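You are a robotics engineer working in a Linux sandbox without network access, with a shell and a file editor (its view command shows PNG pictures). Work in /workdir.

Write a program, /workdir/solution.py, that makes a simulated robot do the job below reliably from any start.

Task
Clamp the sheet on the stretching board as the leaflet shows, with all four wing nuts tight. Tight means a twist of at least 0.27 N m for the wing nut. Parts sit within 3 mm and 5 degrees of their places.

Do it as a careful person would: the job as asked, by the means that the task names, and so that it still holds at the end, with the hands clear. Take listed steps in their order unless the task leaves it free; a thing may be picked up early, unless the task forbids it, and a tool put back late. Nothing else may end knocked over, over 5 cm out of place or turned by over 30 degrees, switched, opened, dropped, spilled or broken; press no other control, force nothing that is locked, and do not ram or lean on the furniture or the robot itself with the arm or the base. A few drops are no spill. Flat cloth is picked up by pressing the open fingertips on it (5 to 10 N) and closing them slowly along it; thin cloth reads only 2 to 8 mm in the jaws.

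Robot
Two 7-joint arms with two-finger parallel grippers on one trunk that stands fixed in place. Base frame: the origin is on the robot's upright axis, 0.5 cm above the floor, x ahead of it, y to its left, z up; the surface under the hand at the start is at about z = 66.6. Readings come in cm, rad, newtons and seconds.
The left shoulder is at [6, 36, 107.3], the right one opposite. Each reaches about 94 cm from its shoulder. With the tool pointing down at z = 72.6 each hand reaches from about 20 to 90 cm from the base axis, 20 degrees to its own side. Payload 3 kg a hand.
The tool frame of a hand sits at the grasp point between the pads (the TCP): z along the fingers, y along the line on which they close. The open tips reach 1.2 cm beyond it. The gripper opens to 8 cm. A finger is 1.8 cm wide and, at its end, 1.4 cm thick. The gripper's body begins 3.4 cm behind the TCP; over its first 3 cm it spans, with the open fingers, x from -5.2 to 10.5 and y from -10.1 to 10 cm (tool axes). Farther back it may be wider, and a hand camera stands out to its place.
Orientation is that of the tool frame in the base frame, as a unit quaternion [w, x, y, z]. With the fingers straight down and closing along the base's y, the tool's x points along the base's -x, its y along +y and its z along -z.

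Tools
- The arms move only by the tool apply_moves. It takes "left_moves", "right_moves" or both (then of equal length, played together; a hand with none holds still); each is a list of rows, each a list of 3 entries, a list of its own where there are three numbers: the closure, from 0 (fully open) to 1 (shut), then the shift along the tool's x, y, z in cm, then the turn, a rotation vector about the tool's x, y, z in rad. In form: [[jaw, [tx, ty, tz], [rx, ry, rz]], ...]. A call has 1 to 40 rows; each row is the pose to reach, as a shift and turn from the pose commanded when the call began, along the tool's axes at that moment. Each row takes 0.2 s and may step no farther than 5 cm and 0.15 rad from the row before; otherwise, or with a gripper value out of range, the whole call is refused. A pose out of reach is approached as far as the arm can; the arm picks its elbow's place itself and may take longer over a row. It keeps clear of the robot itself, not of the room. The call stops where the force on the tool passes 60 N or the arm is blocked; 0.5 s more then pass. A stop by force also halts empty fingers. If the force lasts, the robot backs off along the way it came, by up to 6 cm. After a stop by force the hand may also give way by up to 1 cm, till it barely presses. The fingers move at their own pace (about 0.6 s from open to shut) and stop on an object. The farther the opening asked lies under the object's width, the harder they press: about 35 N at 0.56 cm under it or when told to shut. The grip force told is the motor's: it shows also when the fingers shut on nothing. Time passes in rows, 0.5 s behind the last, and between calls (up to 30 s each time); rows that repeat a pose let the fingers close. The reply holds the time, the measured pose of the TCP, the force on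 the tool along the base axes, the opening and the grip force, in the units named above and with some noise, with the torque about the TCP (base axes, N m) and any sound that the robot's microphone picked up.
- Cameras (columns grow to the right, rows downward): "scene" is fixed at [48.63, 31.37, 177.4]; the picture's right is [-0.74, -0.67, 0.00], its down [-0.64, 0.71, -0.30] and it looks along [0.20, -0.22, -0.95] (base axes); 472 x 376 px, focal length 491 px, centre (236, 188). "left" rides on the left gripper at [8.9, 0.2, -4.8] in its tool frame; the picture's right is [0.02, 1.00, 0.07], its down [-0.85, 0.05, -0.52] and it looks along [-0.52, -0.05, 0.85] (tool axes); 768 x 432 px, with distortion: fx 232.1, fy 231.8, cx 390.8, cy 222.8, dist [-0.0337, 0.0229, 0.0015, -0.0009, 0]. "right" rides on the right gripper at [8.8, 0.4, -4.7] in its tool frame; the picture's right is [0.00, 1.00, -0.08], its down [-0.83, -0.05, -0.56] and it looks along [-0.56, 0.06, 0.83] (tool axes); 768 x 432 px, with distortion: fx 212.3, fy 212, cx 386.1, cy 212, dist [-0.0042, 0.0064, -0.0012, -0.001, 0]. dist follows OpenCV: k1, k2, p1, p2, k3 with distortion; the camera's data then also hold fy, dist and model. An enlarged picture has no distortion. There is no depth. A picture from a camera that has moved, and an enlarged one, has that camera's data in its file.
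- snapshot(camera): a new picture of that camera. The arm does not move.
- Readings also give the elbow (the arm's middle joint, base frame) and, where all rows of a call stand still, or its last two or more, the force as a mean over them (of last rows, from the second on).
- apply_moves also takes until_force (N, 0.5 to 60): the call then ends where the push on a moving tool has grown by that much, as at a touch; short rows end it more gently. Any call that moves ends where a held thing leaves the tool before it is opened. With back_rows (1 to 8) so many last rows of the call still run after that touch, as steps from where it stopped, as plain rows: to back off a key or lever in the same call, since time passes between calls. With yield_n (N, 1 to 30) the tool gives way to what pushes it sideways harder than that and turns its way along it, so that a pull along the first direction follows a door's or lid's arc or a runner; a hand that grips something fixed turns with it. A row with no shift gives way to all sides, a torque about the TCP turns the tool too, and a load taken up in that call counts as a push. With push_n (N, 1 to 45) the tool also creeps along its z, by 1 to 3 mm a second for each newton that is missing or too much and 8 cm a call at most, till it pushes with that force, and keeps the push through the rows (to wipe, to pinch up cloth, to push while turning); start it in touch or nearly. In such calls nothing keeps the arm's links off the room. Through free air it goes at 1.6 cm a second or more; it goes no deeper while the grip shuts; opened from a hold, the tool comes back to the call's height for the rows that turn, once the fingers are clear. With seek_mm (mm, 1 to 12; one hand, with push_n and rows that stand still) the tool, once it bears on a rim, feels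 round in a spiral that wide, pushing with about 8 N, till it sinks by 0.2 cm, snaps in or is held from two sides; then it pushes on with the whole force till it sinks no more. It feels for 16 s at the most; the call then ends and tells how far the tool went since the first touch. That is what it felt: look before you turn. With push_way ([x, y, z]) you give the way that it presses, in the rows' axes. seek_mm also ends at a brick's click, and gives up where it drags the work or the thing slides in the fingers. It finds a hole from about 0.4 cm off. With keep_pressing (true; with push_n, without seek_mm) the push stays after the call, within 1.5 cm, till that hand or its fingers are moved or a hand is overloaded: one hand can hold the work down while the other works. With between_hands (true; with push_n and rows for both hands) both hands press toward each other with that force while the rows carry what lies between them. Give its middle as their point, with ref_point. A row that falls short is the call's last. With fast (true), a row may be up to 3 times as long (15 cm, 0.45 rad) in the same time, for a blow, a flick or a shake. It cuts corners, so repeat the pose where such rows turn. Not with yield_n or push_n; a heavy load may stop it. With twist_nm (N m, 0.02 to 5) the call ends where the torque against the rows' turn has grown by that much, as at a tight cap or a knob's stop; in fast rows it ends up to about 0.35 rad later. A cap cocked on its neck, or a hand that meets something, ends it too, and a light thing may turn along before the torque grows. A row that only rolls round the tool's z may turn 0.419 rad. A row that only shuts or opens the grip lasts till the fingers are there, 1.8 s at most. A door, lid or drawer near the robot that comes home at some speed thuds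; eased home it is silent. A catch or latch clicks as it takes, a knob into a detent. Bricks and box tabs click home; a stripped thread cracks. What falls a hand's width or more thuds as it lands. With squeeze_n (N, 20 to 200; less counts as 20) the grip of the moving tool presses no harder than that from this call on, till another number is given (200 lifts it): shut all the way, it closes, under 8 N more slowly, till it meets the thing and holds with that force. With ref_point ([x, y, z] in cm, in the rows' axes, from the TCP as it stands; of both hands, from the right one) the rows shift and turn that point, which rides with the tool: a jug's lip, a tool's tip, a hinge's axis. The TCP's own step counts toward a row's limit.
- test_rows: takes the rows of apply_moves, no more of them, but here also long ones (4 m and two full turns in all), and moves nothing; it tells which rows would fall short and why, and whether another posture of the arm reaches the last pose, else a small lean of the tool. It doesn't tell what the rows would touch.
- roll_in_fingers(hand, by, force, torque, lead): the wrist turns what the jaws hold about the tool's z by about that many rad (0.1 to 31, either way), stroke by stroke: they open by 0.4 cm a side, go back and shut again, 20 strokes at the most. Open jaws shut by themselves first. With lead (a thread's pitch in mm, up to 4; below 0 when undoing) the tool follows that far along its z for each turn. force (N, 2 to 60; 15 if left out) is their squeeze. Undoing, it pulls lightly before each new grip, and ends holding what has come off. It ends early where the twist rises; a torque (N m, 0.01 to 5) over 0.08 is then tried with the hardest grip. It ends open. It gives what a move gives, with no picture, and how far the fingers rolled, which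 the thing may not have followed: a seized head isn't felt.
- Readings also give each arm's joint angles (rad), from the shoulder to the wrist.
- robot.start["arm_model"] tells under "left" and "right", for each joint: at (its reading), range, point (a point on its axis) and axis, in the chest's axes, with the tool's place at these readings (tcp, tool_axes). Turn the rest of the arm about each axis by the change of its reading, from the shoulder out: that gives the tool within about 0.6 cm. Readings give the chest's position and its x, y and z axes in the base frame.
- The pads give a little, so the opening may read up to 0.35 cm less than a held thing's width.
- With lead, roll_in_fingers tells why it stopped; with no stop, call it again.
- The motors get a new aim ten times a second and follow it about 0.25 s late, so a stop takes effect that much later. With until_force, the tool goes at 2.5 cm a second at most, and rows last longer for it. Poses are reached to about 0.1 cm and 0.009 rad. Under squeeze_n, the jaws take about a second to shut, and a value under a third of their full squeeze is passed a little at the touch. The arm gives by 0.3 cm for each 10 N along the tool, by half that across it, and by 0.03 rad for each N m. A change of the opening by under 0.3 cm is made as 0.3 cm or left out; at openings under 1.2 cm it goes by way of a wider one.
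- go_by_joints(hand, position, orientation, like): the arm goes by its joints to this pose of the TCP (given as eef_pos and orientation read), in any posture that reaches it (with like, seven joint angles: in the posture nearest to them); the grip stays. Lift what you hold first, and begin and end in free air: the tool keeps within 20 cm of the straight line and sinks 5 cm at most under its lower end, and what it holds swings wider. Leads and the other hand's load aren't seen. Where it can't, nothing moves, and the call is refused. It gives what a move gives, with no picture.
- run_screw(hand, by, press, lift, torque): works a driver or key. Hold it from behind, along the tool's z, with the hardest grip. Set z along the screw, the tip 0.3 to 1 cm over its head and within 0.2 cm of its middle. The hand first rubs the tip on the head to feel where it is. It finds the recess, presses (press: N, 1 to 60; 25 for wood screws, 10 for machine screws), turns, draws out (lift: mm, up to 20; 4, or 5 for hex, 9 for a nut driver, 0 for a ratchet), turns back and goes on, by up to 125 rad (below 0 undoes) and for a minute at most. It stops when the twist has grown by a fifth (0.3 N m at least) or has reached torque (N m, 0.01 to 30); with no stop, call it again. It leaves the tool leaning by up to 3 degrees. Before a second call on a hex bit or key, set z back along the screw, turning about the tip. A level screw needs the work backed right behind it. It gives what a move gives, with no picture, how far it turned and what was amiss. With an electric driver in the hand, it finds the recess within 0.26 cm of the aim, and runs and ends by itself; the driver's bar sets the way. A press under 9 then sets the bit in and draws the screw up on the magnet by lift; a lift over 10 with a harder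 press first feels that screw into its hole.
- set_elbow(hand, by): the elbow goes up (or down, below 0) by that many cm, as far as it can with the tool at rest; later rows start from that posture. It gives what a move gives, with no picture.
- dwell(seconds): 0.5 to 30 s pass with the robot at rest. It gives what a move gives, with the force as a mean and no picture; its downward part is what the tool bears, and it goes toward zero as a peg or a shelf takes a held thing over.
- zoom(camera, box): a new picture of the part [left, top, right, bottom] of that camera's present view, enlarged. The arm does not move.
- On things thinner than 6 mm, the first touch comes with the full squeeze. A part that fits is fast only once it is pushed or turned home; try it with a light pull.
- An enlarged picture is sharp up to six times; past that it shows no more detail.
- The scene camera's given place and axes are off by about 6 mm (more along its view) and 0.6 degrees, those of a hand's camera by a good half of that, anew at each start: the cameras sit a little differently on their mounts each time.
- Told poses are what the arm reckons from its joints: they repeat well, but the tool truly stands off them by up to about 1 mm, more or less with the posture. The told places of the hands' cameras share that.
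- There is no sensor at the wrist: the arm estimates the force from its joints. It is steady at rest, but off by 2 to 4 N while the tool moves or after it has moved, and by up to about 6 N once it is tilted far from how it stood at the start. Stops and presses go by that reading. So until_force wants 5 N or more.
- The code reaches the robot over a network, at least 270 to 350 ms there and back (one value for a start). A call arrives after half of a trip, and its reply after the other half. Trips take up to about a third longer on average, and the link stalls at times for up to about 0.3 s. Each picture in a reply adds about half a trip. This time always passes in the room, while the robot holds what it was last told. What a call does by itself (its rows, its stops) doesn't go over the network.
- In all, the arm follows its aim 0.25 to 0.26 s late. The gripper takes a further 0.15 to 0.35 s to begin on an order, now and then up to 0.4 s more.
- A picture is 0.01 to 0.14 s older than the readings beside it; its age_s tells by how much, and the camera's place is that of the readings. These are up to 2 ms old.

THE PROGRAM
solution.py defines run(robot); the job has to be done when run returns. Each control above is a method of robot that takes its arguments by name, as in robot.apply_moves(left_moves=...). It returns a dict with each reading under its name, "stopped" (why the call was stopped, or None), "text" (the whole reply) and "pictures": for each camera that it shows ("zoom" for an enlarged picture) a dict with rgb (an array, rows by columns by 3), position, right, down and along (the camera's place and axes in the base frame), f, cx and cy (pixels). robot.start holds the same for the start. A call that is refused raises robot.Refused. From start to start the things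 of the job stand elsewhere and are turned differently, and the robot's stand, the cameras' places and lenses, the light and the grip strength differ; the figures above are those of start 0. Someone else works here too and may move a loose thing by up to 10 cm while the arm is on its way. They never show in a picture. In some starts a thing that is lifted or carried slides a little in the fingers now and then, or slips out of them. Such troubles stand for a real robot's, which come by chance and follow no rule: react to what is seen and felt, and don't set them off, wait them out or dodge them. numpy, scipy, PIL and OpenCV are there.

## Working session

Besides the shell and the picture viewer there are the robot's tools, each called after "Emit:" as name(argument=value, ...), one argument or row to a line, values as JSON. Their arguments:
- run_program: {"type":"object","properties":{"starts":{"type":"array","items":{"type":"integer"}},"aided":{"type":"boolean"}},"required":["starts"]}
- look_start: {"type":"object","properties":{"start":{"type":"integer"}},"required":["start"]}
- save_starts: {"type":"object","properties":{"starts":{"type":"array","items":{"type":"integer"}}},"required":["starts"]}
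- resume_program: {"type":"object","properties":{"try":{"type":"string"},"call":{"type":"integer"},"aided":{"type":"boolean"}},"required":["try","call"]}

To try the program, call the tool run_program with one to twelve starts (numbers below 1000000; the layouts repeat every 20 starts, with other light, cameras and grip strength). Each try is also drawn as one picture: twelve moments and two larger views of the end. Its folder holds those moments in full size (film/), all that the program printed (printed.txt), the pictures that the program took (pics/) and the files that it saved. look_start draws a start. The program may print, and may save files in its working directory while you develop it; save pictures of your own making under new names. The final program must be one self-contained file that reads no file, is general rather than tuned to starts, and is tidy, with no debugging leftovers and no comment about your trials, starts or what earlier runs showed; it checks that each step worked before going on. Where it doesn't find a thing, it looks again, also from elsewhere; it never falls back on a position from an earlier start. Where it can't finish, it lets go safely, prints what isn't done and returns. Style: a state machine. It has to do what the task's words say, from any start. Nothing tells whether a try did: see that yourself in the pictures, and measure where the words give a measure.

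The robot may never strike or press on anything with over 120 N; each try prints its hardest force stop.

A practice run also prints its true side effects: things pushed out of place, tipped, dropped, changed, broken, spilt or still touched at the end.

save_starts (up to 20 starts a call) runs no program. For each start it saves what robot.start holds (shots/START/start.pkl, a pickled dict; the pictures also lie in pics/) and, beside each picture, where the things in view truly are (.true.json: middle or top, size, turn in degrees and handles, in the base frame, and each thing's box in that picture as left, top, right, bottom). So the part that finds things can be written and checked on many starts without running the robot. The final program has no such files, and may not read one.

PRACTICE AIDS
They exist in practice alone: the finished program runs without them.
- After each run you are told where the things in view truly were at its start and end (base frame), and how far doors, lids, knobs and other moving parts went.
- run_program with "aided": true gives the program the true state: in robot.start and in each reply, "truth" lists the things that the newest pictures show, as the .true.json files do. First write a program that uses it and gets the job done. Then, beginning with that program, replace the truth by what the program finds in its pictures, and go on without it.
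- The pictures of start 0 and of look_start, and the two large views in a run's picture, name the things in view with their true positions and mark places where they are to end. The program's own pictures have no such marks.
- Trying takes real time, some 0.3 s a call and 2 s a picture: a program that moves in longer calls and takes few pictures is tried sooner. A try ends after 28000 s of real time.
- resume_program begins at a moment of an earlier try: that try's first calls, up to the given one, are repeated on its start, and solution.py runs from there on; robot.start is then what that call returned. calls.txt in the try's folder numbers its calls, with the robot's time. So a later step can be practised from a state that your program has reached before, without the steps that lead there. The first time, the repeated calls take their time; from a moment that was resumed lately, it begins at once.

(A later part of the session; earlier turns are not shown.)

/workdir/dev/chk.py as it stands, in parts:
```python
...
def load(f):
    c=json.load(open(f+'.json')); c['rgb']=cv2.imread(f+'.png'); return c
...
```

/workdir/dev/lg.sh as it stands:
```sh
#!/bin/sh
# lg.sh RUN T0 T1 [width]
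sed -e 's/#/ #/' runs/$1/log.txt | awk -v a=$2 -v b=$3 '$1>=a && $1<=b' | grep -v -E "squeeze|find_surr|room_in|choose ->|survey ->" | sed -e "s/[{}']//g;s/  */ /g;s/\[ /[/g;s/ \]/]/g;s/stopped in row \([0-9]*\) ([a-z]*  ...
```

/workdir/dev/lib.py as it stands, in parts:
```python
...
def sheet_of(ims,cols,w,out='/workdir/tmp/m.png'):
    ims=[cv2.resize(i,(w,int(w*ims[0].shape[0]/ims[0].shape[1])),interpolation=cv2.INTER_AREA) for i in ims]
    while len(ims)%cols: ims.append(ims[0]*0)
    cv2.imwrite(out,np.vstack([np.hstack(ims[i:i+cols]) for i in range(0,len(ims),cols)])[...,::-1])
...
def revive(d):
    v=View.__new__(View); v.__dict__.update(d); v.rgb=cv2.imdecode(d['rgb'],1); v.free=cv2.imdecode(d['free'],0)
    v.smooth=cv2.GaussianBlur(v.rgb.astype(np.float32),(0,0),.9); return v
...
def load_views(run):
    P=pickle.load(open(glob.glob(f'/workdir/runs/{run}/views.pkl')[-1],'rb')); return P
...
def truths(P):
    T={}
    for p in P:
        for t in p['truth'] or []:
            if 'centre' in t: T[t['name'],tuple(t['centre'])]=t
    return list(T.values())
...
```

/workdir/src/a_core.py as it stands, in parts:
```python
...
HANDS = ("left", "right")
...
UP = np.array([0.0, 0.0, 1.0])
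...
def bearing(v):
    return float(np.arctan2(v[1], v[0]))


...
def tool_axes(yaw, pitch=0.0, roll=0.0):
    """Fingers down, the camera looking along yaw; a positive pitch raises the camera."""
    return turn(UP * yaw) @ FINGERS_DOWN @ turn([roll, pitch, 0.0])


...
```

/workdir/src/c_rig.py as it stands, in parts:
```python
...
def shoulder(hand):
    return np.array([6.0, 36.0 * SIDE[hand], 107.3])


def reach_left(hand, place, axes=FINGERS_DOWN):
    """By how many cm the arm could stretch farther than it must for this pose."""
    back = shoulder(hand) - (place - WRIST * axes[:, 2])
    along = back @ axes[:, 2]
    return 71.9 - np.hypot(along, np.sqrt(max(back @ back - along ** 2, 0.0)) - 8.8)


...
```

```bash
cd /workdir && grep -n "!!" runs/023_start144/log.txt | head -3; sh dev/lg.sh 023_start144 1290 1480 200 | grep -v "twist_nm" | head -50
```

```text
296:1313.8 #530   !! plan_nut no wing nut is where one was seen
304:1351.3 #549   !! choose no loose wing nut is in sight
312:1391.4 #568   !! choose no loose wing nut is in sight
1290.9 #521 put_down -> choose 
1313.8 #530 measure_nut -> None TRUE [75.5, 22.8, 82.8] y116.0 t0
1313.8 #530 !! plan_nut no wing nut is where one was seen
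1313.8 #530 recover -> survey 
1351.3 #549 fit_board -> ([66.66 9.31 1.6], 1.00) TRUE [66.6, 9.3, 80.4] y-88.0 t0
1351.3 #549 fit_board -> ([66.66 9.31 1.6], 1.00) TRUE [66.6, 9.3, 80.4] y-88.0 t0
1351.3 #549 loose [] table 77.86
1351.3 #549 !! choose no loose wing nut is in sight
1351.3 #549 recover -> survey 
1391.4 #568 fit_board -> ([66.57 9.33 1.6], 0.90) TRUE [66.6, 9.3, 80.4] y-88.0 t0
1391.4 #568 fit_board -> ([66.57 9.33 1.6], 0.90) TRUE [66.6, 9.3, 80.4] y-88.0 t0
1391.4 #568 loose [] table 77.86
1391.4 #568 !! choose no loose wing nut is in sight
1391.4 #568 recover -> survey 
1431.6 #587 fit_board -> ([66.66 9.36 1.6], 1.00) TRUE [66.6, 9.3, 80.4] y-88.0 t0
1431.6 #587 fit_board -> ([66.66 9.36 1.6], 1.00) TRUE [66.6, 9.3, 80.4] y-88.0 t0
1431.6 #587 loose [] table 77.86
1431.6 #587 !! choose no loose wing nut is in sight
1431.6 #587 recover -> survey 
1470.5 #606 fit_board -> ([66.58 9.32 1.6], 0.91) TRUE [66.6, 9.3, 80.4] y-88.0 t0
1470.5 #606 fit_board -> ([66.58 9.32 1.6], 0.91) TRUE [66.6, 9.3, 80.4] y-88.0 t0
1470.5 #606 loose [] table 77.86
1470.5 #606 !! choose no loose wing nut is in sight
1470.5 #606 recover -> survey 
```

```bash
cd /workdir && sh dev/lg.sh 023_start153 100 520 200 | grep -v "fit_board" | head -60
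```

```text
 121.1 #52 loose [(long, [48.3, -9.6, 91.5]), (short, [49.5, -15.3, 91.5]), (long, [36.5, 41.2, 91.8]), (short, [37.5, 48.9, 91.4]), (nut, [29.5, 55.3, 91.5]), (nut, [44.2, 52.5, 91.5]), (nut, [49.9, 
 121.1 #53 bar_grasp -> grasp left [34.83 49.13 92.9] yaw -0.08 pitch 0.00 open 3.9 cost -0.01 
 139.6 #63 measure_stud -> [29.37 29.56 95.9] off [-0. 0.03 0.] kz 1.245
 146.5 #67 measure_stud -> [47.14 34.71 95.97] off [-0.05 0.08 0.07] kz 1.245
 150.9 #69 fit in take shift [0.06 0.06 0.02] turn [-0.02 0.01 -0.] sup [0.99] TRUE [37.5, 49.0, 92.3] y176.0 t0
 156.6 #71 l uf 7 [34.89, 49.12, 92.98] yaw -0.08 F [-0.5, -0.4, 0.8] Mz 0.13 w 3.95 
 159.8 #73 fetch_bar -> seat_bar 
 163.7 #75 see_held_bar -> short[42.15 28.1 97.6] x[0.96 0.28 0.] z[-0.01 0.01 1.] TRUE [42.1, 28.1, 98.6] y-164.0 t1 HELD short[-2.71 0.01 1.62] x[-1. 0. 0.] z[-0. -0.01 -1.]
 173.6 #80 l uf 8 [35.63, 31.34, 96.93] yaw 0.27 F [-1.1, 0.0, 1.0] Mz 0.11 w 2.69 
 173.6 #81 see_held_bar -> short[38.27 32.09 95.36] x[0.96 0.27 0.] z[-0. -0. 1.] TRUE [38.2, 32.1, 96.3] y-164.0 t0 HELD short[-2.7 0.02 1.59] x[-1. 0. 0.] z[-0. -0.01 -1.]
 180.5 #83 l uf 8 [35.63, 31.48, 94.55] yaw 0.28 F [-0.5, -0.8, 1.3] Mz 0.2 w 2.69 
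 185.6 #86 seat_bar -> check_bar 
 190.0 #88 bar_on_studs -> short[38.17 32.37 92.85] x[0.96 0.27 -0.01] z[0.01 0. 1.] 
 190.0 #88 check_bar -> press_bar 
 200.0 #90 l uf 10 [31.89, 30.52, 96.0] yaw 0.27 F [-0.8, 0.0, -0.7] Mz 0.05 w 0.0 STOP19
 208.1 #93 l uf 10 [44.68, 34.11, 95.97] yaw 0.28 F [-1.1, -0.7, 0.8] Mz 0.13 w 0.0 STOP19
 209.3 #94 press_bar -> choose 
 214.0 #96 bar_grasp -> grasp right [47.07 -16.22 92.91] yaw 0.35 pitch 0.00 open 3.9 cost 0.07 
 229.0 #102 measure_stud -> [36.5 4.7 95.92] off [0.07 -0.07 0.03] kz 1.246
 235.9 #106 measure_stud -> [54.29 9.85 95.93] off [0.04 0.02 0.04] kz 1.246
 241.2 #108 fit in take shift [0.01 0.04 -0.05] turn [-0.03 -0.01 0.] sup [0.99] TRUE [49.6, -15.3, 92.3] y-160.0 t0
 246.9 #110 r uf 7 [47.05, -16.17, 92.89] yaw 0.35 F [-0.6, -3.1, -0.7] Mz -0.05 w 3.97 
 250.1 #112 fetch_bar -> seat_bar 
 254.6 #114 see_held_bar -> short[46.59 12.86 97.61] x[0.96 0.27 0.] z[-0.01 0.02 1.] TRUE [46.6, 12.9, 98.6] y-164.0 t2 HELD short[-2.68 0.01 1.6] x[-1. -0.01 0.] z[-0. -0.02 -1.]
 261.8 #117 r uf 8 [42.79, 6.51, 96.86] yaw 0.28 F [0.4, -1.4, -2.1] Mz -0.11 w 2.69 
 261.8 #118 see_held_bar -> short[45.39 7.24 95.31] x[0.96 0.28 -0.] z[0. 0.01 1.] TRUE [45.4, 7.3, 96.3] y-164.0 t1 HELD short[-2.68 0. 1.58] x[-1. -0.01 0.] z[-0. -0.01 -1.]
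 268.9 #120 r uf 8 [42.82, 6.45, 94.49] yaw 0.29 F [-1.5, -0.1, -0.3] Mz -0.04 w 2.69 
 274.0 #123 seat_bar -> check_bar 
 277.8 #126 bar_on_studs -> short[45.35 7.23 93.15] x[-0.96 -0.27 0.] z[0. 0. 1.] 
 277.8 #126 check_bar -> press_bar 
 288.9 #128 r uf 10 [51.77, 9.13, 95.94] yaw 0.28 F [-2.5, -1.2, 1.3] Mz 0.0 w 0.0 STOP20
 297.3 #131 r uf 10 [38.95, 5.54, 95.92] yaw 0.27 F [1.0, -0.8, -1.1] Mz -0.08 w 0.0 STOP20
 298.4 #132 press_bar -> choose 
 304.8 #134 bar_grasp -> grasp left [30.14 40.62 93.98] yaw 0.12 pitch -0.01 open 3.9 cost 0.86 
 320.6 #140 measure_stud -> [47.09 34.77 96.01] off [0.01 -0.01 0.08] kz 1.258
 327.9 #144 measure_stud -> [54.33 9.8 95.97] off [0.1 -0.01 0.05] kz 1.258
 333.5 #146 fit in take shift [-0. 0.04 -0.12] turn [-0. 0. 0.] sup [0.96] TRUE [36.5, 41.4, 92.3] y-173.0 t0
 339.2 #148 l uf 7 [30.16, 40.56, 94.02] yaw 0.12 F [0.2, 0.2, 0.2] Mz 0.19 w 4.0 
 342.2 #150 fetch_bar -> seat_bar 
 346.9 #152 see_held_bar -> long[46.55 18.46 97.17] x[0.28 -0.96 -0.02] z[-0.01 -0.02 1.] TRUE [46.6, 18.5, 98.3] y106.0 t6 HELD long[-6.39 0.02 2.9] x[-1. 0. 0.02] z[-0.02 -0.01 -1.]
 357.0 #157 l uf 8 [48.94, 28.42, 97.27] yaw -1.29 F [-1.1, 1.2, 0.1] Mz 0.17 w 2.66 
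 357.0 #158 see_held_bar -> long[50.61 22.27 94.31] x[0.27 -0.96 -0.03] z[0.01 -0.03 1.] TRUE [50.7, 22.3, 95.4] y106.0 t2 HELD long[-6.3 0.02 3.1] x[-1. -0. 0.06] z[-0.06 -0.01 -1.]
 362.6 #160 l uf 8 [48.98, 28.54, 95.65] yaw -1.28 F [-1.7, 0.3, 1.1] Mz 0.1 w 2.66 
 367.7 #163 seat_bar -> check_bar 
 373.5 #165 bar_on_studs -> long[50.82 22.3 92.97] x[0.27 -0.96 0.] z[-0. 0. 1.] 
 373.5 #165 check_bar -> press_bar 
 385.5 #167 l uf 10 [48.17, 31.32, 95.97] yaw -1.29 F [-1.0, 0.2, 0.8] Mz 0.07 w 0.0 STOP19
 394.1 #170 l uf 10 [53.38, 13.31, 95.98] yaw -1.29 F [-0.4, -0.7, 0.4] Mz 0.26 w 0.0 STOP19
 395.3 #171 press_bar -> choose 
 401.4 #173 bar_grasp -> grasp right [42.33 -11.87 93.68] yaw 0.36 pitch 0.00 open 3.9 cost 0.94 
 420.0 #180 measure_stud -> [36.57 4.66 96.03] off [0.05 -0.09 0.1] kz 1.262
 422.4 #181 TEXT right hand out of reach, approached as far as the arm can: row 4 (row 4: the arm would meet the other arm; short by 3.1 cm and 0.0 rad)
 423.4 #182 TEXT right hand out of reach, approached as far as the arm can: row 1 (row 1: the arm would meet the other arm; short by 3.2 cm and 0.0 rad)
 424.6 #183 TEXT right hand out of reach, approached as far as the arm can: row 1 (row 1: the arm would meet the other arm; short by 3.2 cm and 0.0 rad)
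 425.6 #184 TEXT right hand out of reach, approached as far as the arm can: row 1 (row 1: the arm would meet the other arm; short by 3.2 cm and 0.0 rad)
 425.6 #184 !! measure_stud the right hand fell short by 22.6 cm
 425.6 #184 !! fetch_bar the right hand fell short by 22.6 cm
 428.1 #186 TEXT right hand out of reach, approached as far as the arm can: row 1 (row 1: the arm would meet the other arm; short by 0.7 cm and 0.0 rad)
 432.3 #187 recover -> survey 
 469.8 #206 bar_on_studs -> None 
```

```bash
cd /workdir; sh dev/lg.sh 023_start144 1215 1295 200 | grep -v "twist_nm" | head -30; sed -e 's/#/ #/' runs/023_start144/log.txt | awk '$1>=1250 && $1<=1295' | grep squeeze | cut -c1-200
python3 - <<'E'
import pickle,numpy as np
np.set_printoptions(precision=2,suppress=True,linewidth=170)
A=pickle.load(open('runs/023_start153/arm.pkl','rb'))
for a in A:
    if 170<=a[0]<=186: print(a[0],a[1],a[2],np.array(a[4]),a[5])
E
```

```text
1233.2 #498 held_twist -> 0.73 open Mz 0.00 other [-4.8, -0.2, 20.3]
1234.7 #499 turn_nut -> check_nut 
1248.8 #504 measure_nut -> nut[57.65 -4.22 81.74] x[-0.51 0.86 0.02] z[0.01 -0.01 1.] TRUE [57.7, -4.2, 82.8] y-59.0 t0
1248.8 #504 check_nut -> choose 
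1256.9 #508 measure_nut -> nut[64.68 -35.77 78.77] x[0.38 -0.92 -0.02] z[-0.92 -0.38 -0.02] TRUE [63.7, -36.1, 78.7] y-68.0 t90
1256.9 #509 nut_grasp -> grasp right [63.69 -36.18 79.2] yaw -1.18 pitch 0.00 open 3.5 cost 1.36 
1263.1 #511 fit in take shift [0.03 0.03 -0.01] turn [-0.01 -0.01 -0.01] sup [0.98] TRUE [63.7, -36.1, 78.7] y-68.0 t90
1269.4 #513 r uf 7 [63.65, -36.19, 79.14] yaw -1.18 F [-2.2, -0.3, 1.5] Mz 0.04 w 3.52 STOP15
1277.0 #515 plan_nut -> put_down 
1277.0 #516 put_down -> ([66.56 9.37 81.16], yaw -1.31 pitch 0.00) 
1287.3 #519 r uf 6.0 [66.66, 9.44, 81.26] yaw -1.32 F [-3.6, -1.1, 3.8] Mz -0.01 w 1.78 
1290.9 #521 put_down -> choose 
1275.4  #514       r {'squeeze_n': 25} [63.65, -36.19, 79.14] yaw -1.18 F [-2.5, -0.1, 1.1] Mz 0.03 w 1.78 
170 left [53.38 13.31 95.98] [-1.3  -1.14  1.51  2.18  1.18  1.38 -1.6 ] [6.19, 6.29, 120.99]
171 left [53.23 13.33 98.47] [-1.28 -1.12  1.46  2.16  1.13  1.41 -1.59] [5.81, 6.81, 122.0]
172 left [ 42.07  57.81 117.61] [-1.87 -0.92  0.92  2.19  0.68  1.61 -1.17] [18.7, 16.9, 130.6]
174 right [ 43.02  18.96 111.49] [0.69 0.62 0.35 1.06 0.04 1.76 0.73] [23.29, -18.11, 128.41]
177 right [40.16  9.61 99.73] [-0.28  0.41  1.27  2.09 -0.45  0.95 -0.62] [22.6, -32.61, 135.21]
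179 right [31.54  7.16 99.58] [-0.7   0.31  1.75  2.34 -0.37  0.86 -0.55] [17.59, -35.2, 137.8]
181 right [30.67 10.43 99.67] [-0.45  0.25  1.55  2.27 -0.29  0.85 -0.56] [16.89, -32.12, 137.78]
182 right [30.66 10.4  99.66] [-0.45  0.25  1.55  2.27 -0.29  0.84 -0.56] [16.89, -32.12, 137.78]
183 right [30.66 10.4  99.66] [-0.45  0.25  1.55  2.27 -0.29  0.84 -0.56] [16.89, -32.12, 137.78]
184 right [30.66 10.4  99.66] [-0.45  0.25  1.55  2.27 -0.29  0.84 -0.56] [16.89, -32.12, 137.78]
185 right [30.66 10.4  99.66] [-0.45  0.25  1.55  2.27 -0.29  0.84 -0.56] [16.89, -32.12, 137.78]
186 right [ 30.66  10.38 100.08] [-0.48  0.25  1.58  2.27 -0.29  0.85 -0.56] [16.79, -32.29, 137.91]
```

```bash
cd /workdir && python3 - <<'E'
exec(open('dev/lib.py').read())
P=load_views('023_start144')
ims=[]
for p in P:
    if 505<=p['call']<=540:
        print(p['call'],p['by'][-2:],p['camera'],end=' | ')
        ims.append(revive(p['view']).rgb)
sheet_of([cv2.resize(i,(400,260)) for i in ims[:12]],4,400)
E
```

```text
506 ['look_twice', 'look_from'] right | 508 ['look_twice', 'look_from'] right | 511 ['plan_nut', 'take'] right | 524 ['look_twice', 'look_from'] left | 526 ['look_twice', 'look_from'] left | 528 ['look_twice', 'look_from'] left | 530 ['look_twice', 'look_from'] left | 532 ['survey_views', 'look_from'] left | 534 ['survey_views', 'look_from'] left | 536 ['survey_views', 'look_from'] left | 538 ['survey_views', 'look_from'] left | 
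```

View /workdir/tmp/m.png

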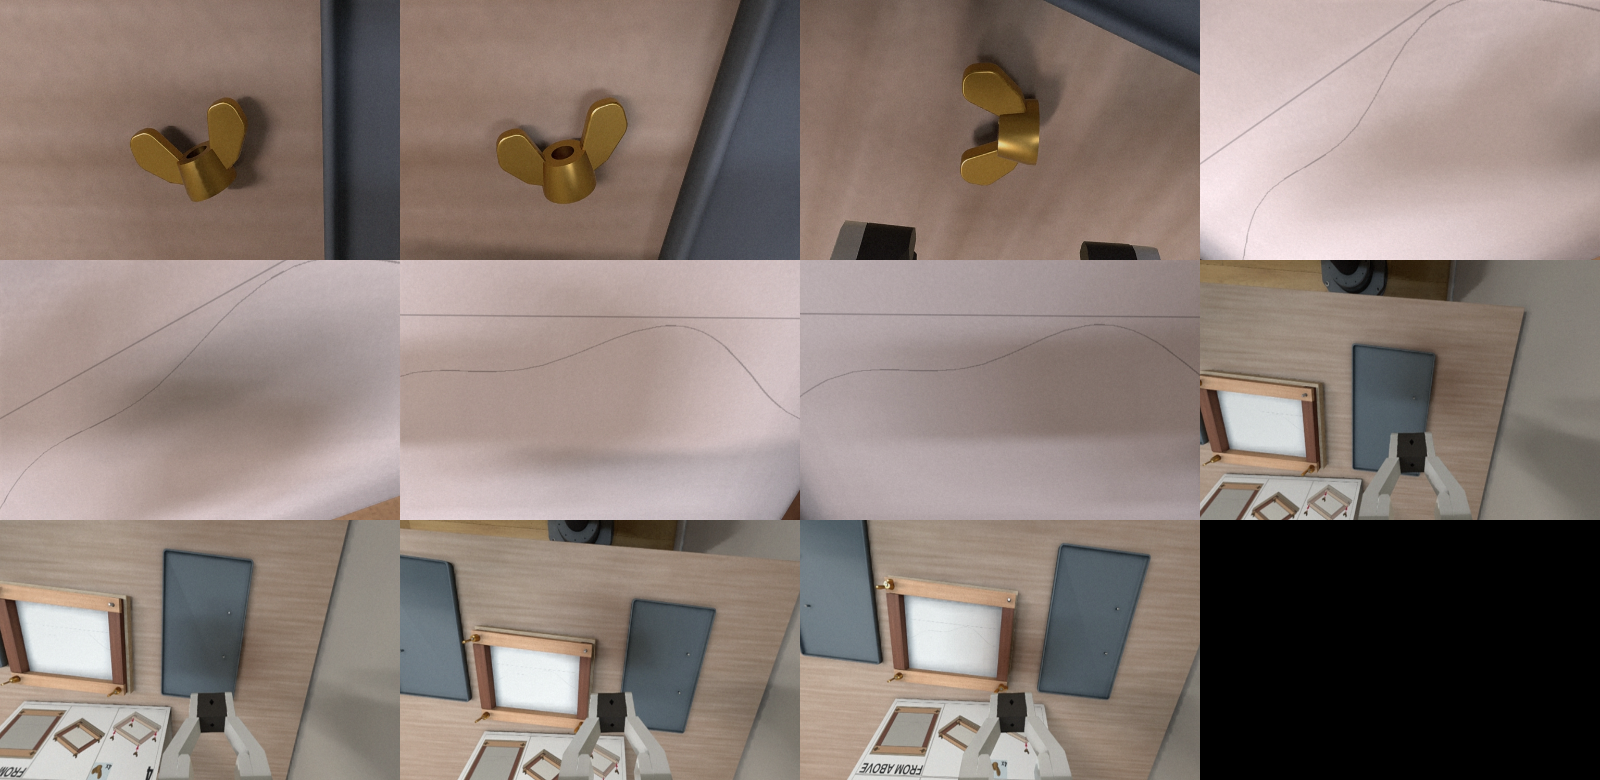

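```bash
cd /workdir && python3 - <<'E'
import pickle,numpy as np
np.set_printoptions(precision=2,suppress=True,linewidth=170)
A=pickle.load(open('runs/023_start151/arm.pkl','rb'))
L=[a for a in A if a[1]=='left']
for a in L[-26:]: print(a[0],a[2],np.array(a[4]),a[5])
E
grep -m1 find_surr runs/023_start151/log.txt | cut -c1-250;  grep find_surr runs/023_start151/log.txt | tail -1 | cut -c1-250; grep -n "blocked" runs/023_start151/log.txt | head -3 | cut -c1-200
```

```text
256 [ 47.33   7.25 108.93] [ 0.65  0.07 -0.13  1.9   0.21  1.53  0.49] [14.79, 30.59, 138.3]
258 [ 57.47   1.37 109.05] [ 0.65  0.47 -0.17  1.34  0.27  1.7   0.48] [23.91, 24.1, 131.91]
260 [ 57.7   -8.61 102.71] [ 0.71  0.74 -0.1   1.05  0.27  1.7   0.52] [27.4, 18.89, 125.12]
262 [ 41.85  34.69 108.64] [ 0.45 -0.65 -0.37  2.6  -0.24  1.16  0.25] [-4.52, 44.4, 137.1]
290 [ 56.19  25.41 108.94] [ 0.56  0.14 -0.4   1.81  0.11  1.6   0.14] [17.89, 32.4, 137.51]
292 [ 66.26  21.56 108.93] [ 0.46  0.53 -0.36  1.26  0.24  1.79  0.13] [27.71, 28.51, 130.6]
294 [ 56.59   5.46 109.  ] [ 0.72  0.37 -0.3   1.49  0.27  1.67  0.41] [21.71, 25.4, 133.91]
296 [ 62.35   1.71 109.07] [ 0.65  0.66 -0.27  1.04  0.33  1.82  0.44] [27.81, 22.31, 127.4]
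298 [ 57.66  -8.53 102.73] [ 0.75  0.75 -0.19  1.04  0.33  1.72  0.5 ] [27.09, 18.3, 124.89]
300 [ 50.87  32.98 108.91] [ 0.53 -0.06 -0.46  2.04  0.    1.56  0.08] [12.59, 36.39, 139.29]
302 [ 60.8   29.14 108.96] [ 0.55  0.29 -0.5   1.63  0.16  1.66  0.03] [21.8, 31.1, 135.53]
304 [ 50.91  12.96 109.06] [ 0.74  0.09 -0.34  1.87  0.18  1.56  0.37] [15.69, 30.91, 138.11]
306 [ 61.08   7.12 109.04] [ 0.68  0.51 -0.36  1.3   0.31  1.75  0.35] [24.99, 24.3, 131.2]
308 [ 42.06  34.87 108.75] [ 0.53 -0.67 -0.45  2.6  -0.29  1.18  0.29] [-4.09, 46.11, 136.7]
328 [ 49.72  23.65 108.98] [ 0.69 -0.06 -0.45  2.04  0.07  1.54  0.25] [12.61, 35.19, 139.31]
330 [ 59.66  19.83 108.94] [ 0.68  0.31 -0.49  1.61  0.22  1.66  0.17] [21.29, 28.62, 135.22]
332 [ 49.91   3.71 109.19] [ 0.86  0.2  -0.34  1.74  0.27  1.57  0.48] [17.1, 27.16, 136.71]
334 [ 60.08  -2.19 108.9 ] [ 0.72  0.66 -0.3   1.04  0.37  1.82  0.49] [26.9, 20.81, 127.29]
336 [ 57.76  -8.58 102.65] [ 0.82  0.77 -0.29  1.03  0.39  1.73  0.47] [26.6, 17.51, 124.59]
338 [ 42.72  32.61 107.91] [ 0.59 -0.61 -0.45  2.57 -0.28  1.17  0.32] [-2.0, 45.69, 137.52]
339 [ 56.71  29.79 108.96] [ 0.65  0.15 -0.58  1.81  0.11  1.61  0.05] [18.01, 32.62, 137.5]
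341 [ 66.73  25.98 109.  ] [ 0.51  0.54 -0.52  1.28  0.27  1.79  0.02] [27.58, 28.61, 130.6]
343 [ 57.02   9.91 109.08] [ 0.8   0.33 -0.46  1.57  0.28  1.66  0.32] [20.71, 26.11, 134.81]
345 [ 64.01   5.36 109.  ] [ 0.67  0.67 -0.4   1.04  0.38  1.85  0.35] [28.11, 22.6, 127.31]
347 [ 43.93  32.22 108.65] [ 0.68 -0.59 -0.53  2.52 -0.29  1.19  0.35] [-0.5, 46.7, 137.48]
348 [ 43.67  32.49 108.64] [ 0.61 -0.58 -0.47  2.53 -0.27  1.19  0.32] [-1.1, 45.59, 137.7]
   0.0 #3    find_surroundings -> (([60.8  24.87 -0.18], [ 53.23 -46.56  -0.3 ]), {'leaflet': 'B[ 89.85 -18.07  94.97]', 'wall 1': 'B[ 70.59  56.15 132.38]'}) 
 718.2 #337    find_surroundings -> (([59.51 19.01 -0.07], [ 52.5  -48.03  -0.2 ]), {'leaflet': 'B[ 90.71 -19.16  95.06]', 'wall 1': 'B[ 69.83  56.04 131.75]'}) 
160: 727.6 #338       l {} [42.72, 32.61, 107.91] yaw -0.01 F [0.0, 2.1, 1.6] Mz 0.0 w 7.96 stopped in row 20 (left hand): the arm was blocked; the commanded pose is now th
162: 727.6 #338   !! bar_grasp stopped in row 20 (left hand): the arm was blocked; the commanded pose is now the measured one
163: 727.6 #338   !! choose stopped in row 20 (left hand): the arm was blocked; the commanded pose is now the measured one
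```

```bash
cd /workdir && sh dev/lg.sh 023_start145 600 2100 175 | grep -E "measure_nut|nut_grasp|put_down -> \(|!!|check_nut|loose" | head -70
```

```text
 700.2 #299 measure_nut -> nut[92.32 17.3 79.55] x[0.54 0.75 0.38] z[0.76 -0.63 0.16] TRUE [93.0, 16.7, 79.7] y54.0 t81
 700.2 #299 nut_grasp -> None 
 700.2 #299 !! plan_nut there is no way to take hold of a wing nut
 736.8 #318 loose [(nut, [96.7, 36.0, 79.5]), (nut, [65.0, -29.8, 79.5]), (nut, [93.5, 17.2, 78.9]), (nut, [72.3, -14.3, 78.9])] table 78.92
 747.3 #322 measure_nut -> nut[72.91 -13.76 79.65] x[0.74 -0.61 0.28] z[-0.64 -0.77 -0.] TRUE [72.3, -14.5, 79.6] y-40.0 t90
 747.3 #323 nut_grasp -> grasp right [72.22 -14.6 80.31] yaw 0.88 pitch -0.27 open 5.0 cost 0.73 
 762.5 #330 put_down -> ([67.35 11.78 82.47], yaw -1.31 pitch 0.80) 
 799.1 #341 measure_nut -> nut[67.35 11.73 80.89] x[0.85 0.53 -0.] z[0.01 -0.01 1.] TRUE [67.4, 11.7, 81.8] y-148.0 t0
 799.1 #342 nut_grasp -> grasp left [67.37 11.72 82.71] yaw -1.02 pitch 0.00 open 5.0 cost -0.20 
 976.9 #407 turn_nut -> check_nut 
 989.0 #412 measure_nut -> nut[82.34 17.51 82.47] x[1. 0. -0.01] z[0.01 -0. 1.] TRUE [82.4, 17.5, 83.4] y0.0 t0
 989.0 #412 check_nut -> choose 
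1071.7 #443 loose [(nut, [64.9, -29.6, 79.5]), (nut, [97.2, 36.3, 79.5]), (nut, [92.4, 16.7, 78.9])] table 78.91
1081.8 #447 measure_nut -> nut[65.06 -30.4 80.24] x[-0.95 -0.09 0.29] z[-0.09 1. 0.01] TRUE [65.0, -29.4, 80.2] y-175.0 t90
1081.8 #448 nut_grasp -> grasp right [64.96 -29.28 80.94] yaw -1.48 pitch -0.36 open 4.9 cost 0.62 
1097.9 #455 put_down -> ([79.88 3.03 82.46], yaw -1.57 pitch 0.80) 
1119.5 #464 measure_nut -> nut[79.86 3.03 80.89] x[0.98 0.21 -0.01] z[0.02 -0.01 1.] TRUE [79.9, 3.0, 81.8] y-168.0 t0
1126.8 #466 nut_grasp -> grasp left [79.93 2.81 82.77] yaw -1.36 pitch -0.18 open 5.0 cost 0.79 
1144.6 #474 put_down -> ([79.95 3.51 82.74], yaw -0.52 pitch -0.19) 
1171.8 #484 measure_nut -> nut[79.72 3.59 80.92] x[0.5 0.86 -0.] z[0.02 -0.01 1.] TRUE [79.8, 3.6, 81.8] y-120.0 t0
1179.1 #486 nut_grasp -> grasp left [79.93 3.47 82.8] yaw -0.53 pitch -0.18 open 5.0 cost 0.71 
1195.7 #493 put_down -> ([79.95 3.5 82.75], yaw -0.52 pitch -0.20) 
1221.3 #503 measure_nut -> nut[79.8 3.55 80.87] x[0.5 0.86 -0.] z[0.02 -0.01 1.] TRUE [79.8, 3.5, 81.8] y-120.0 t0
1228.9 #505 nut_grasp -> grasp left [80.02 3.43 82.75] yaw -0.53 pitch -0.18 open 5.0 cost 0.71 
1245.6 #512 put_down -> ([79.93 3.46 82.74], yaw -0.52 pitch -0.21) 
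1271.4 #522 measure_nut -> nut[79.77 3.52 80.9] x[0.5 0.87 -0.] z[0.02 -0.01 1.] TRUE [79.8, 3.5, 81.8] y-120.0 t0
1278.7 #524 nut_grasp -> grasp left [79.99 3.39 82.77] yaw -0.52 pitch -0.18 open 5.0 cost 0.71 
1295.0 #531 put_down -> ([79.98 3.47 82.83], yaw -0.52 pitch -0.20) 
1320.2 #541 measure_nut -> nut[79.74 3.58 80.9] x[0.5 0.87 -0.] z[0.02 -0.01 1.] TRUE [79.8, 3.6, 81.8] y-120.0 t0
1327.7 #543 nut_grasp -> grasp left [79.96 3.46 82.78] yaw -0.52 pitch -0.18 open 5.0 cost 0.71 
1343.9 #550 put_down -> ([80.02 3.52 82.85], yaw -0.52 pitch -0.20) 
1369.7 #560 measure_nut -> nut[79.89 3.69 80.85] x[0.5 0.87 0.01] z[0.02 -0.02 1.] TRUE [79.9, 3.7, 81.8] y-120.0 t0
1377.0 #562 nut_grasp -> grasp left [80.11 3.56 82.73] yaw -0.52 pitch -0.18 open 5.0 cost 0.71 
1393.4 #569 put_down -> ([80. 3.45 82.82], yaw -0.52 pitch -0.21) 
1419.0 #579 measure_nut -> nut[79.71 3.55 80.88] x[0.5 0.87 -0.] z[0.02 -0.01 1.] TRUE [79.7, 3.5, 81.8] y-120.0 t0
1426.4 #581 nut_grasp -> grasp left [79.93 3.43 82.76] yaw -0.52 pitch -0.18 open 5.0 cost 0.71 
1443.0 #588 put_down -> ([80. 3.5 82.75], yaw -0.52 pitch -0.20) 
1468.4 #598 measure_nut -> nut[79.82 3.59 80.84] x[0.49 0.87 0.] z[0.02 -0.01 1.] TRUE [79.8, 3.5, 81.8] y-120.0 t0
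1475.7 #600 nut_grasp -> grasp left [80.05 3.46 82.72] yaw -0.51 pitch -0.18 open 5.0 cost 0.71 
1492.3 #607 put_down -> ([79.99 3.51 82.73], yaw -0.52 pitch -0.21) 
1517.6 #617 measure_nut -> nut[79.77 3.59 80.89] x[0.51 0.86 0.] z[0.02 -0.01 1.] TRUE [79.8, 3.6, 81.8] y-120.0 t0
1525.1 #619 nut_grasp -> grasp left [79.98 3.46 82.76] yaw -0.53 pitch -0.18 open 5.0 cost 0.71 
1541.5 #626 put_down -> ([80.01 3.44 82.74], yaw -0.52 pitch -0.20) 
1566.9 #636 measure_nut -> nut[79.8 3.49 80.91] x[0.51 0.86 -0.] z[0.02 -0.01 1.] TRUE [79.9, 3.5, 81.8] y-120.0 t0
1574.3 #638 nut_grasp -> grasp left [80.02 3.36 82.79] yaw -0.53 pitch -0.18 open 5.0 cost 0.71 
1591.0 #645 put_down -> ([79.98 3.46 82.75], yaw -0.52 pitch -0.20) 
1616.6 #655 measure_nut -> nut[79.85 3.52 80.87] x[0.48 0.88 0.] z[0.02 -0.01 1.] TRUE [79.9, 3.5, 81.8] y-119.0 t0
1624.0 #657 nut_grasp -> grasp left [80.07 3.4 82.75] yaw -0.50 pitch -0.18 open 5.0 cost 0.71 
1640.5 #664 put_down -> ([79.98 3.52 82.81], yaw -0.52 pitch -0.21) 
1666.1 #674 measure_nut -> nut[79.79 3.68 80.91] x[0.5 0.87 0.01] z[0.02 -0.02 1.] TRUE [79.8, 3.7, 81.8] y-120.0 t0
1673.4 #676 nut_grasp -> grasp left [80. 3.55 82.78] yaw -0.52 pitch -0.18 open 5.0 cost 0.71 
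1690.0 #683 put_down -> ([80.03 3.55 82.78], yaw -0.52 pitch -0.20) 
1716.5 #693 measure_nut -> nut[79.81 3.67 80.9] x[0.5 0.87 0.01] z[0.02 -0.02 1.] TRUE [79.9, 3.6, 81.8] y-120.0 t0
1723.7 #695 nut_grasp -> grasp left [80.02 3.54 82.77] yaw -0.52 pitch -0.18 open 5.0 cost 0.71 
1740.4 #702 put_down -> ([79.97 3.47 82.74], yaw -0.52 pitch -0.20) 
1766.0 #712 measure_nut -> nut[79.73 3.51 80.9] x[0.5 0.87 -0.] z[0.02 -0.01 1.] TRUE [79.8, 3.5, 81.8] y-120.0 t0
1773.4 #714 nut_grasp -> grasp left [79.95 3.38 82.77] yaw -0.52 pitch -0.18 open 5.0 cost 0.71 
1789.9 #721 put_down -> ([79.93 3.48 82.79], yaw -0.52 pitch -0.20) 
1815.5 #731 measure_nut -> nut[79.77 3.58 80.88] x[0.5 0.86 -0.] z[0.02 -0.01 1.] TRUE [79.8, 3.6, 81.8] y-120.0 t0
1822.8 #733 nut_grasp -> grasp left [79.99 3.46 82.76] yaw -0.53 pitch -0.18 open 5.0 cost 0.71 
1839.5 #740 put_down -> ([79.98 3.53 82.77], yaw -0.52 pitch -0.20) 
1865.2 #750 measure_nut -> nut[79.85 3.62 80.92] x[0.5 0.87 -0.] z[0.02 -0.01 1.] TRUE [79.9, 3.6, 81.8] y-120.0 t0
1872.6 #752 nut_grasp -> grasp left [80.07 3.5 82.8] yaw -0.52 pitch -0.18 open 5.0 cost 0.71 
1889.2 #759 put_down -> ([79.97 3.5 82.82], yaw -0.52 pitch -0.20) 
1914.8 #769 measure_nut -> nut[79.86 3.56 80.88] x[0.5 0.87 -0.] z[0.02 -0.01 1.] TRUE [79.9, 3.5, 81.8] y-120.0 t0
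1922.2 #771 nut_grasp -> grasp left [80.08 3.44 82.76] yaw -0.52 pitch -0.18 open 5.0 cost 0.71 
1938.5 #778 put_down -> ([79.95 3.59 82.83], yaw -0.52 pitch -0.20) 
1964.0 #788 measure_nut -> nut[79.79 3.64 80.89] x[0.5 0.86 0.] z[0.02 -0.01 1.] TRUE [79.8, 3.6, 81.8] y-120.0 t0
1971.3 #790 nut_grasp -> grasp left [80.01 3.51 82.76] yaw -0.53 pitch -0.18 open 5.0 cost 0.71 
1987.8 #797 put_down -> ([79.99 3.51 82.79], yaw -0.52 pitch -0.20) 
```

```bash
cd /workdir && grep -m2 "loose" runs/023_start145/log.txt | cut -c1-400; python3 - <<'E'
exec(open('dev/lib.py').read())
import json
def best(P):
    out=[]
    for h in HANDS:
        y=bearing(P-shoulder(h))
        out.append([reach_left(h,P+UP*.5,tool_axes(y,p)) for p in (0,.3,.6,.75,1.0)])
    return max(out,key=lambda o:o[0])
for s in list(range(21))+[25,45,1005]:
    T={}
    for f in glob.glob(f'shots/{s}/**/*.true.json',recursive=True):
        d=json.load(open(f)); d=d if isinstance(d,list) else d.get('things',d)
        for t in d:
            if 'centre' in t: T[t['name'],tuple(t['centre'])]=t
    N=[np.array(t['centre']) for t in T.values() if t['name'].endswith('nut')]
    far=[(p,np.round(best(p),1)) for p in N if best(p)[0]<2]
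    print(s,len(N),*far)
for r in sorted(glob.glob('runs/02[0-3]_*')):
    try: T=truths(pickle.load(open(r+'/views.pkl','rb'))[:40])
    except Exception as e: continue
    far=[(np.array(t['centre']),np.round(best(np.array(t['centre'])),1)) for t in T if t['name'].endswith('nut') and best(np.array(t['centre']))[0]<2]
    if far: print(r,*far)
E
```

```text
 116.9 #52    loose [('long', [65.7, -14.9, 79.7]), ('short', [61.3, -20.7, 79.5]), ('short', [96.4, 30.4, 79.5]), ('long', [90.9, 24.3, 79.6]), ('nut', [65.1, -29.5, 79.5]), ('nut', [92.9, 17.1, 78.9]), ('nut', [72.2, -14.2, 78.9]), ('nut', [96.9, 35.9, 79.5])] table 78.92
 213.0 #84    loose [('long', [65.7, -15.0, 79.6]), ('short', [61.3, -20.7, 79.4]), ('long', [90.8, 24.2, 79.7]), ('short', [96.4, 30.4, 79.5]), ('nut', [65.1, -29.5, 79.5]), ('nut', [96.6, 36.0, 79.5]), ('nut', [72.4, -14.2, 78.9]), ('nut', [92.8, 16.8, 78.9])] table 78.92
0 4 (array([83. , 46.7, 67.2]), array([  0.4,  -5.5, -12.1, -15.5, -20.9]))
1 4
2 4
3 4
4 4
5 4 (array([93.1, 16.8, 79.7]), array([ -8.7, -15.1, -21.9, -25.1, -30.3])) (array([96.3, 36.1, 80.2]), array([ -9.8, -16.2, -22.9, -26.2, -31.4]))
6 4
7 4
8 4
9 4
10 4
11 4
12 4
13 4
14 4
15 4
16 4
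17 4
18 4
19 4 (array([88.5, 31.7, 65.6]), array([ -4.7, -10.6, -17.2, -20.6, -26. ]))
20 4 (array([83. , 46.8, 67.2]), array([  0.4,  -5.5, -12.1, -15.5, -20.9]))
25 4 (array([92.6, 16.6, 79.6]), array([ -8.3, -14.7, -21.4, -24.7, -29.9])) (array([96.3, 36.1, 80.2]), array([ -9.8, -16.2, -22.9, -26.2, -31.4]))
45 4 (array([92.4, 16.7, 79.6]), array([ -8.1, -14.5, -21.2, -24.5, -29.7])) (array([96.3, 36.1, 80.2]), array([ -9.8, -16.2, -22.9, -26.2, -31.4]))
1005 4 (array([92.4, 16.6, 79.6]), array([ -8.1, -14.5, -21.2, -24.5, -29.7])) (array([96.3, 36.1, 80.2]), array([ -9.8, -16.2, -22.9, -26.2, -31.4]))
runs/021_start120 (array([83. , 46.7, 67.2]), array([  0.4,  -5.5, -12.1, -15.5, -20.9]))
runs/021_start125 (array([92.5, 16.8, 79.7]), array([ -8.2, -14.5, -21.3, -24.6, -29.7])) (array([96.3, 36.1, 80.2]), array([ -9.8, -16.2, -22.9, -26.2, -31.4])) (array([96.2, 35.8, 80.2]), array([ -9.7, -16.1, -22.8, -26.1, -31.3]))
runs/021_start139 (array([88.5, 31.7, 65.6]), array([ -4.7, -10.6, -17.2, -20.6, -26. ]))
runs/023_start140 (array([83. , 46.7, 67.2]), array([  0.4,  -5.5, -12.1, -15.5, -20.9]))
runs/023_start145 (array([93. , 16.7, 79.7]), array([ -8.7, -15.1, -21.8, -25.1, -30.2])) (array([96.3, 36.1, 80.2]), array([ -9.8, -16.2, -22.9, -26.2, -31.4])) (array([96.2, 35.9, 80.2]), array([ -9.7, -16.1, -22.8, -26.1, -31.3]))
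runs/023_start159 (array([88.5, 31.7, 65.6]), array([ -4.7, -10.6, -17.2, -20.6, -26. ]))
```

```bash
cd /workdir && sh dev/lg.sh 023_start140 600 2100 150 | grep -E "measure_nut|nut_grasp|put_down -> \(|!!|check_nut|loose" | head -32; echo; sh dev/lg.sh 023_start157 745 2100 170 | grep -E "None|!!|check_nut|loose|TEXT" | head -24
```

```text
 607.5 #249 loose [(long, [72.8, -19.7, 67.5]), (nut, [66.3, 19.9, 66.6]), (nut, [83.0, 46.5, 66.6]), (nut, [60.9, -27.0, 67.2]), (nut, [76.4, -41.7, 
 709.8 #291 measure_nut -> nut[66.04 20.57 67.3] x[0.97 0.25 -0.01] z[0.25 -0.97 -0.01] TRUE [66.2, 19.8, 67.2] y15.0 t90
 709.8 #292 nut_grasp -> grasp left [66.32 19.58 67.99] yaw 1.68 pitch -0.18 open 4.5 cost 1.00 
 727.7 #301 put_down -> ([63.14 5.04 69.99], yaw 0.52 pitch 0.80) 
 748.2 #310 measure_nut -> nut[63.36 5.48 68.32] x[0.52 -0.85 -0.02] z[0. -0.02 1.] TRUE [63.3, 5.5, 69.2] y-59.0 t0
 748.2 #311 nut_grasp -> grasp left [63.37 5.46 69.99] yaw 0.55 pitch 0.00 open 4.6 cost -0.16 
 909.6 #373 turn_nut -> check_nut 
 921.5 #378 measure_nut -> nut[78.27 10. 69.72] x[0.93 0.36 -0.] z[0.01 -0.01 1.] TRUE [78.3, 10.0, 70.6] y-159.0 t0
 921.5 #378 check_nut -> choose 
 937.3 #383 measure_nut -> nut[60.31 -27.33 67.83] x[-0.56 0.77 -0.3] z[0.81 0.58 -0.01] TRUE [61.0, -26.8, 67.7] y126.0 t90
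 937.3 #384 nut_grasp -> grasp right [61.48 -26.42 68.56] yaw 0.77 pitch -0.27 open 4.5 cost 2.05 
 952.3 #391 put_down -> ([64.57 4.39 69.81], yaw 3.14 pitch -0.29) 
 976.0 #400 measure_nut -> nut[66.09 4.35 69.03] x[-0.11 -0.96 -0.27] z[-0.99 0.12 -0.] TRUE [65.2, 4.4, 68.9] y-96.0 t90
 983.9 #402 nut_grasp -> grasp left [65.15 4.46 69.79] yaw -0.12 pitch -0.27 open 4.5 cost 0.52 
1001.5 #409 put_down -> ([65.64 5.77 69.91], yaw -1.57 pitch 0.80) 
1030.9 #419 measure_nut -> nut[65.66 5.63 68.45] x[-0.96 0.3 0.] z[0. 0. 1.] TRUE [65.7, 5.6, 69.2] y163.0 t0
1030.9 #420 nut_grasp -> grasp right [65.66 5.64 70.12] yaw 1.27 pitch 0.00 open 4.6 cost -0.19 
1188.5 #478 turn_nut -> check_nut 
1202.5 #483 measure_nut -> nut[74.75 -6.18 69.81] x[-0.81 0.59 0.] z[0.01 0.01 1.] TRUE [74.7, -6.2, 70.6] y144.0 t0
1202.5 #483 check_nut -> choose 
1287.3 #515 loose [(nut, [76.2, -41.7, 66.6]), (nut, [83.0, 46.8, 66.6]), (nut, [73.9, -62.9, 66.6])] table 66.65
1303.8 #520 measure_nut -> nut[77.11 -41.34 67.31] x[0.53 -0.85 -0.01] z[-0.85 -0.53 0.] TRUE [76.3, -41.8, 67.2] y-59.0 t90
1303.8 #521 nut_grasp -> grasp right [76.23 -41.88 67.99] yaw 0.55 pitch -0.18 open 4.6 cost 0.56 
1318.6 #528 put_down -> ([75.6 2.43 70.01], yaw 2.62 pitch 0.80) 
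1341.2 #537 measure_nut -> nut[75.48 2.49 68.4] x[-0.51 -0.86 0.] z[0.01 0. 1.] TRUE [75.5, 2.5, 69.2] y60.0 t0
1348.9 #539 nut_grasp -> grasp left [75.49 2.49 70.07] yaw -0.54 pitch 0.00 open 4.6 cost 0.35 
1366.0 #546 put_down -> ([76.05 2.13 70.17], yaw -0.52 pitch -0.01) 
1392.6 #556 measure_nut -> nut[76.07 2.13 68.42] x[0.5 0.86 -0.01] z[0.01 0. 1.] TRUE [76.1, 2.1, 69.2] y60.0 t0
1392.6 #557 nut_grasp -> grasp right [76.36 1.97 70.19] yaw -0.53 pitch -0.27 open 4.6 cost 0.38 
1408.0 #564 put_down -> ([76.29 2.31 70.16], yaw 0.52 pitch -0.28) 
1425.0 #573 measure_nut -> nut[75.99 2.15 68.42] x[-0.52 0.86 0.] z[-0. -0.01 1.] TRUE [76.0, 2.1, 69.2] y121.0 t0
1425.0 #574 nut_grasp -> grasp right [76.18 2.25 70.13] yaw 0.54 pitch -0.18 open 4.6 cost 0.10 

 868.7 #397 hold_board -> None 
1018.3 #453 turn_nut -> check_nut 
1029.6 #458 check_nut -> choose 
1052.7 #467 measure_nut -> None TRUE [50.6, -38.9, 70.7] y144.0 t90
1052.7 #467 !! plan_nut no wing nut is where one was seen
1102.3 #495 !! survey the board isnt where it was
1138.9 #515 loose [(nut, [75.8, 38.2, 70.0]), (nut, [68.1, -40.3, 70.0]), (nut, [50.7, -39.4, 70.0]), (nut, [60.6, 13.2, 70.0])] table 70.03
1163.2 #524 measure_nut -> None TRUE [78.0, 9.1, 74.5] y13.0 t0
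1163.2 #524 !! plan_nut no wing nut is where one was seen
1202.6 #546 loose [(nut, [75.9, 38.3, 70.0]), (nut, [68.0, -40.1, 70.0]), (nut, [50.5, -39.0, 70.0])] table 70.03
1299.1 #587 hold_board -> None 
1450.6 #643 turn_nut -> check_nut 
1463.2 #648 check_nut -> choose 
1550.6 #688 hold_board -> None 
1563.0 #695 TEXT right hand out of reach, approached as far as the arm can: row 1 (row 1: the arm would meet the other arm; short by 0.1 cm and 0.105 rad)
1564.1 #696 TEXT right hand out of reach, approached as far as the arm can: row 1 (row 1: the arm would meet the other arm; short by 0.1 cm and 0.105 rad)
1565.1 #697 TEXT right hand out of reach, approached as far as the arm can: row 1 (row 1: the arm would meet the other arm; short by 0.1 cm and 0.105 rad)
1565.1 #697 !! turn_nut the right hand fell short by 12.5 cm
1572.3 #702 TEXT right hand out of reach, approached as far as the arm can: row 3 (row 3: the arm would meet the other arm; short by 0.4 cm and 0.0 rad)
1614.3 #723 loose [(short, [53.3, 4.4, 73.4]), (nut, [75.9, 38.2, 70.0]), (nut, [59.6, 13.4, 70.0])] table 70.04
1642.7 #732 hold_board -> None 
1778.6 #779 TEXT right hand out of reach, approached as far as the arm can: row 3 (row 3: the arm would meet the other arm; short by 0.4 cm and 0.0 rad)
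1778.6 #779 turn_nut -> check_nut 
1793.9 #784 check_nut -> choose 
```

```bash
cd /workdir && sh dev/lg.sh 023_start157 1515 1566 170 | grep -v TEXT; sh dev/lg.sh 023_start157 1614 1650 170 | grep hold_spot; python3 - <<'E'
exec(open('dev/lib.py').read())
A=pickle.load(open('runs/023_start157/arm.pkl','rb'))
for a in A:
    if 686<=a[0]<=696: print(a[0],a[1],a[2],np.array(a[4]),a[5])
P=load_views('023_start157')
ims=[]
for p in P:
    if 459<=p['call']<=467 or (p['call']>784 and 'measure_nut' in p['by']):
        print(p['call'],p['camera'],end=' | ')
        ims.append(revive(p['view']).rgb)
sheet_of([cv2.resize(i,(400,260)) for i in ims[:8]],4,400)
E
sh dev/lg.sh 023_start157 1790 2100 170 | grep -E "measure_nut|!!"
```

```text
1520.2 #677 measure_stud -> [52.44 -6.67 74.55] off [0.05 0.11 -0.06] kz 1.121
1525.7 #679 fit in take shift [0.03 -0.04 0.] turn [-0. -0. 0.] sup [1.] TRUE [65.0, 0.2, 72.9] y169.0 t0
1531.1 #681 r uf 7 [65.02, 0.13, 73.84] yaw 1.38 F [0.3, -0.4, 1.1] Mz -0.07 w 4.76 
1534.5 #683 plan_nut -> start_nut 
1537.9 #685 hold_spot -> ([72.62 9.27 74.77], yaw -2.47 pitch 0.00) 
1548.9 #687 l uf 8 [72.63, 9.29, 74.77] yaw -2.47 F [-1.1, 0.6, -0.2] Mz 0.06 w 0.0 STOP11
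1550.6 #688 l push_n: 20.0, keep_pressing: True [72.63, 9.28, 74.76] yaw -2.47 F [-11.8, 5.1, 20.8] Mz 0.05 w 0.0 
1550.6 #688 hold_board -> None 
1550.6 #689 fit in start_nut shift [0.03 0.02 0.16] turn [0.03 0. -0.02] sup [0.84] TRUE [52.4, -6.7, 77.1] y-131.0 t0
1555.7 #691 r uf 7 [52.49, -6.69, 75.93] yaw 2.43 F [4.5, 0.0, -0.1] Mz -0.04 w 3.33 STOP12
1558.7 #692 r push_n: 6, twist_nm: 0.6 [52.41, -6.62, 75.88] yaw -0.71 F [0.5, 1.3, 5.1] Mz 0.04 w 3.33 
1562.0 #694 start_nut -> turn_nut 
1565.1 #697 !! turn_nut the right hand fell short by 12.5 cm
1629.8 #729 hold_spot -> ([72.51 9.47 74.77], yaw -2.47 pitch 0.00) 
686 left [72.58  9.28 76.23] [ 0.45   0.951 -0.086  1.428  0.103  0.768 -2.14 ] [33.81, 23.39, 118.91]
687 left [72.63  9.29 74.77] [ 0.445  0.983 -0.08   1.412  0.099  0.752 -2.138] [34.09, 23.31, 118.0]
688 left [72.63  9.28 74.76] [ 0.443  0.986 -0.079  1.407  0.098  0.756 -2.136] [34.22, 23.3, 117.91]
690 right [52.44 -6.68 76.69] [ 0.49   0.564  0.063  2.185 -0.099  0.396 -1.796] [26.8, -24.32, 129.59]
691 right [52.49 -6.69 75.93] [ 0.489  0.583  0.063  2.178 -0.103  0.382 -1.794] [27.19, -24.11, 129.11]
692 right [52.41 -6.62 75.88] [ 1.08   0.661 -0.459  2.143  0.641  0.471  0.827] [21.1, -15.51, 127.7]
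693 right [52.47 -6.65 75.76] [ 1.077  0.665 -0.456  2.142  0.642  0.469  0.827] [21.2, -15.4, 127.6]
694 right [52.46 -6.63 79.79] [ 1.131  0.569 -0.527  2.178  0.567  0.527  0.88 ] [19.62, -16.9, 130.09]
695 right [52.46 -6.63 79.77] [ 1.131  0.569 -0.527  2.178  0.567  0.527  0.88 ] [19.62, -16.9, 130.09]
696 right [52.46 -6.71 79.7 ] [ 1.127  0.571 -0.524  2.178  0.567  0.524  0.869] [19.6, -16.89, 130.0]
461 right | 463 right | 465 right | 467 right | 787 left | 789 left | 791 left | 793 left | 1793.9 #784 measure_nut -> nut[52.16 -6.38 73.57] x[-1. -0.03 0.01] z[0.01 -0.01 1.] TRUE [52.2, -6.4, 74.5] y-178.0 t0
1815.6 #793 measure_nut -> None TRUE [78.1, 8.8, 74.5] y17.0 t0
1815.6 #793 !! plan_nut no wing nut is where one was seen
1857.9 #816 !! survey the right hand fell short by 8.3 cm
1908.7 #843 !! survey the board isnt where it was
```

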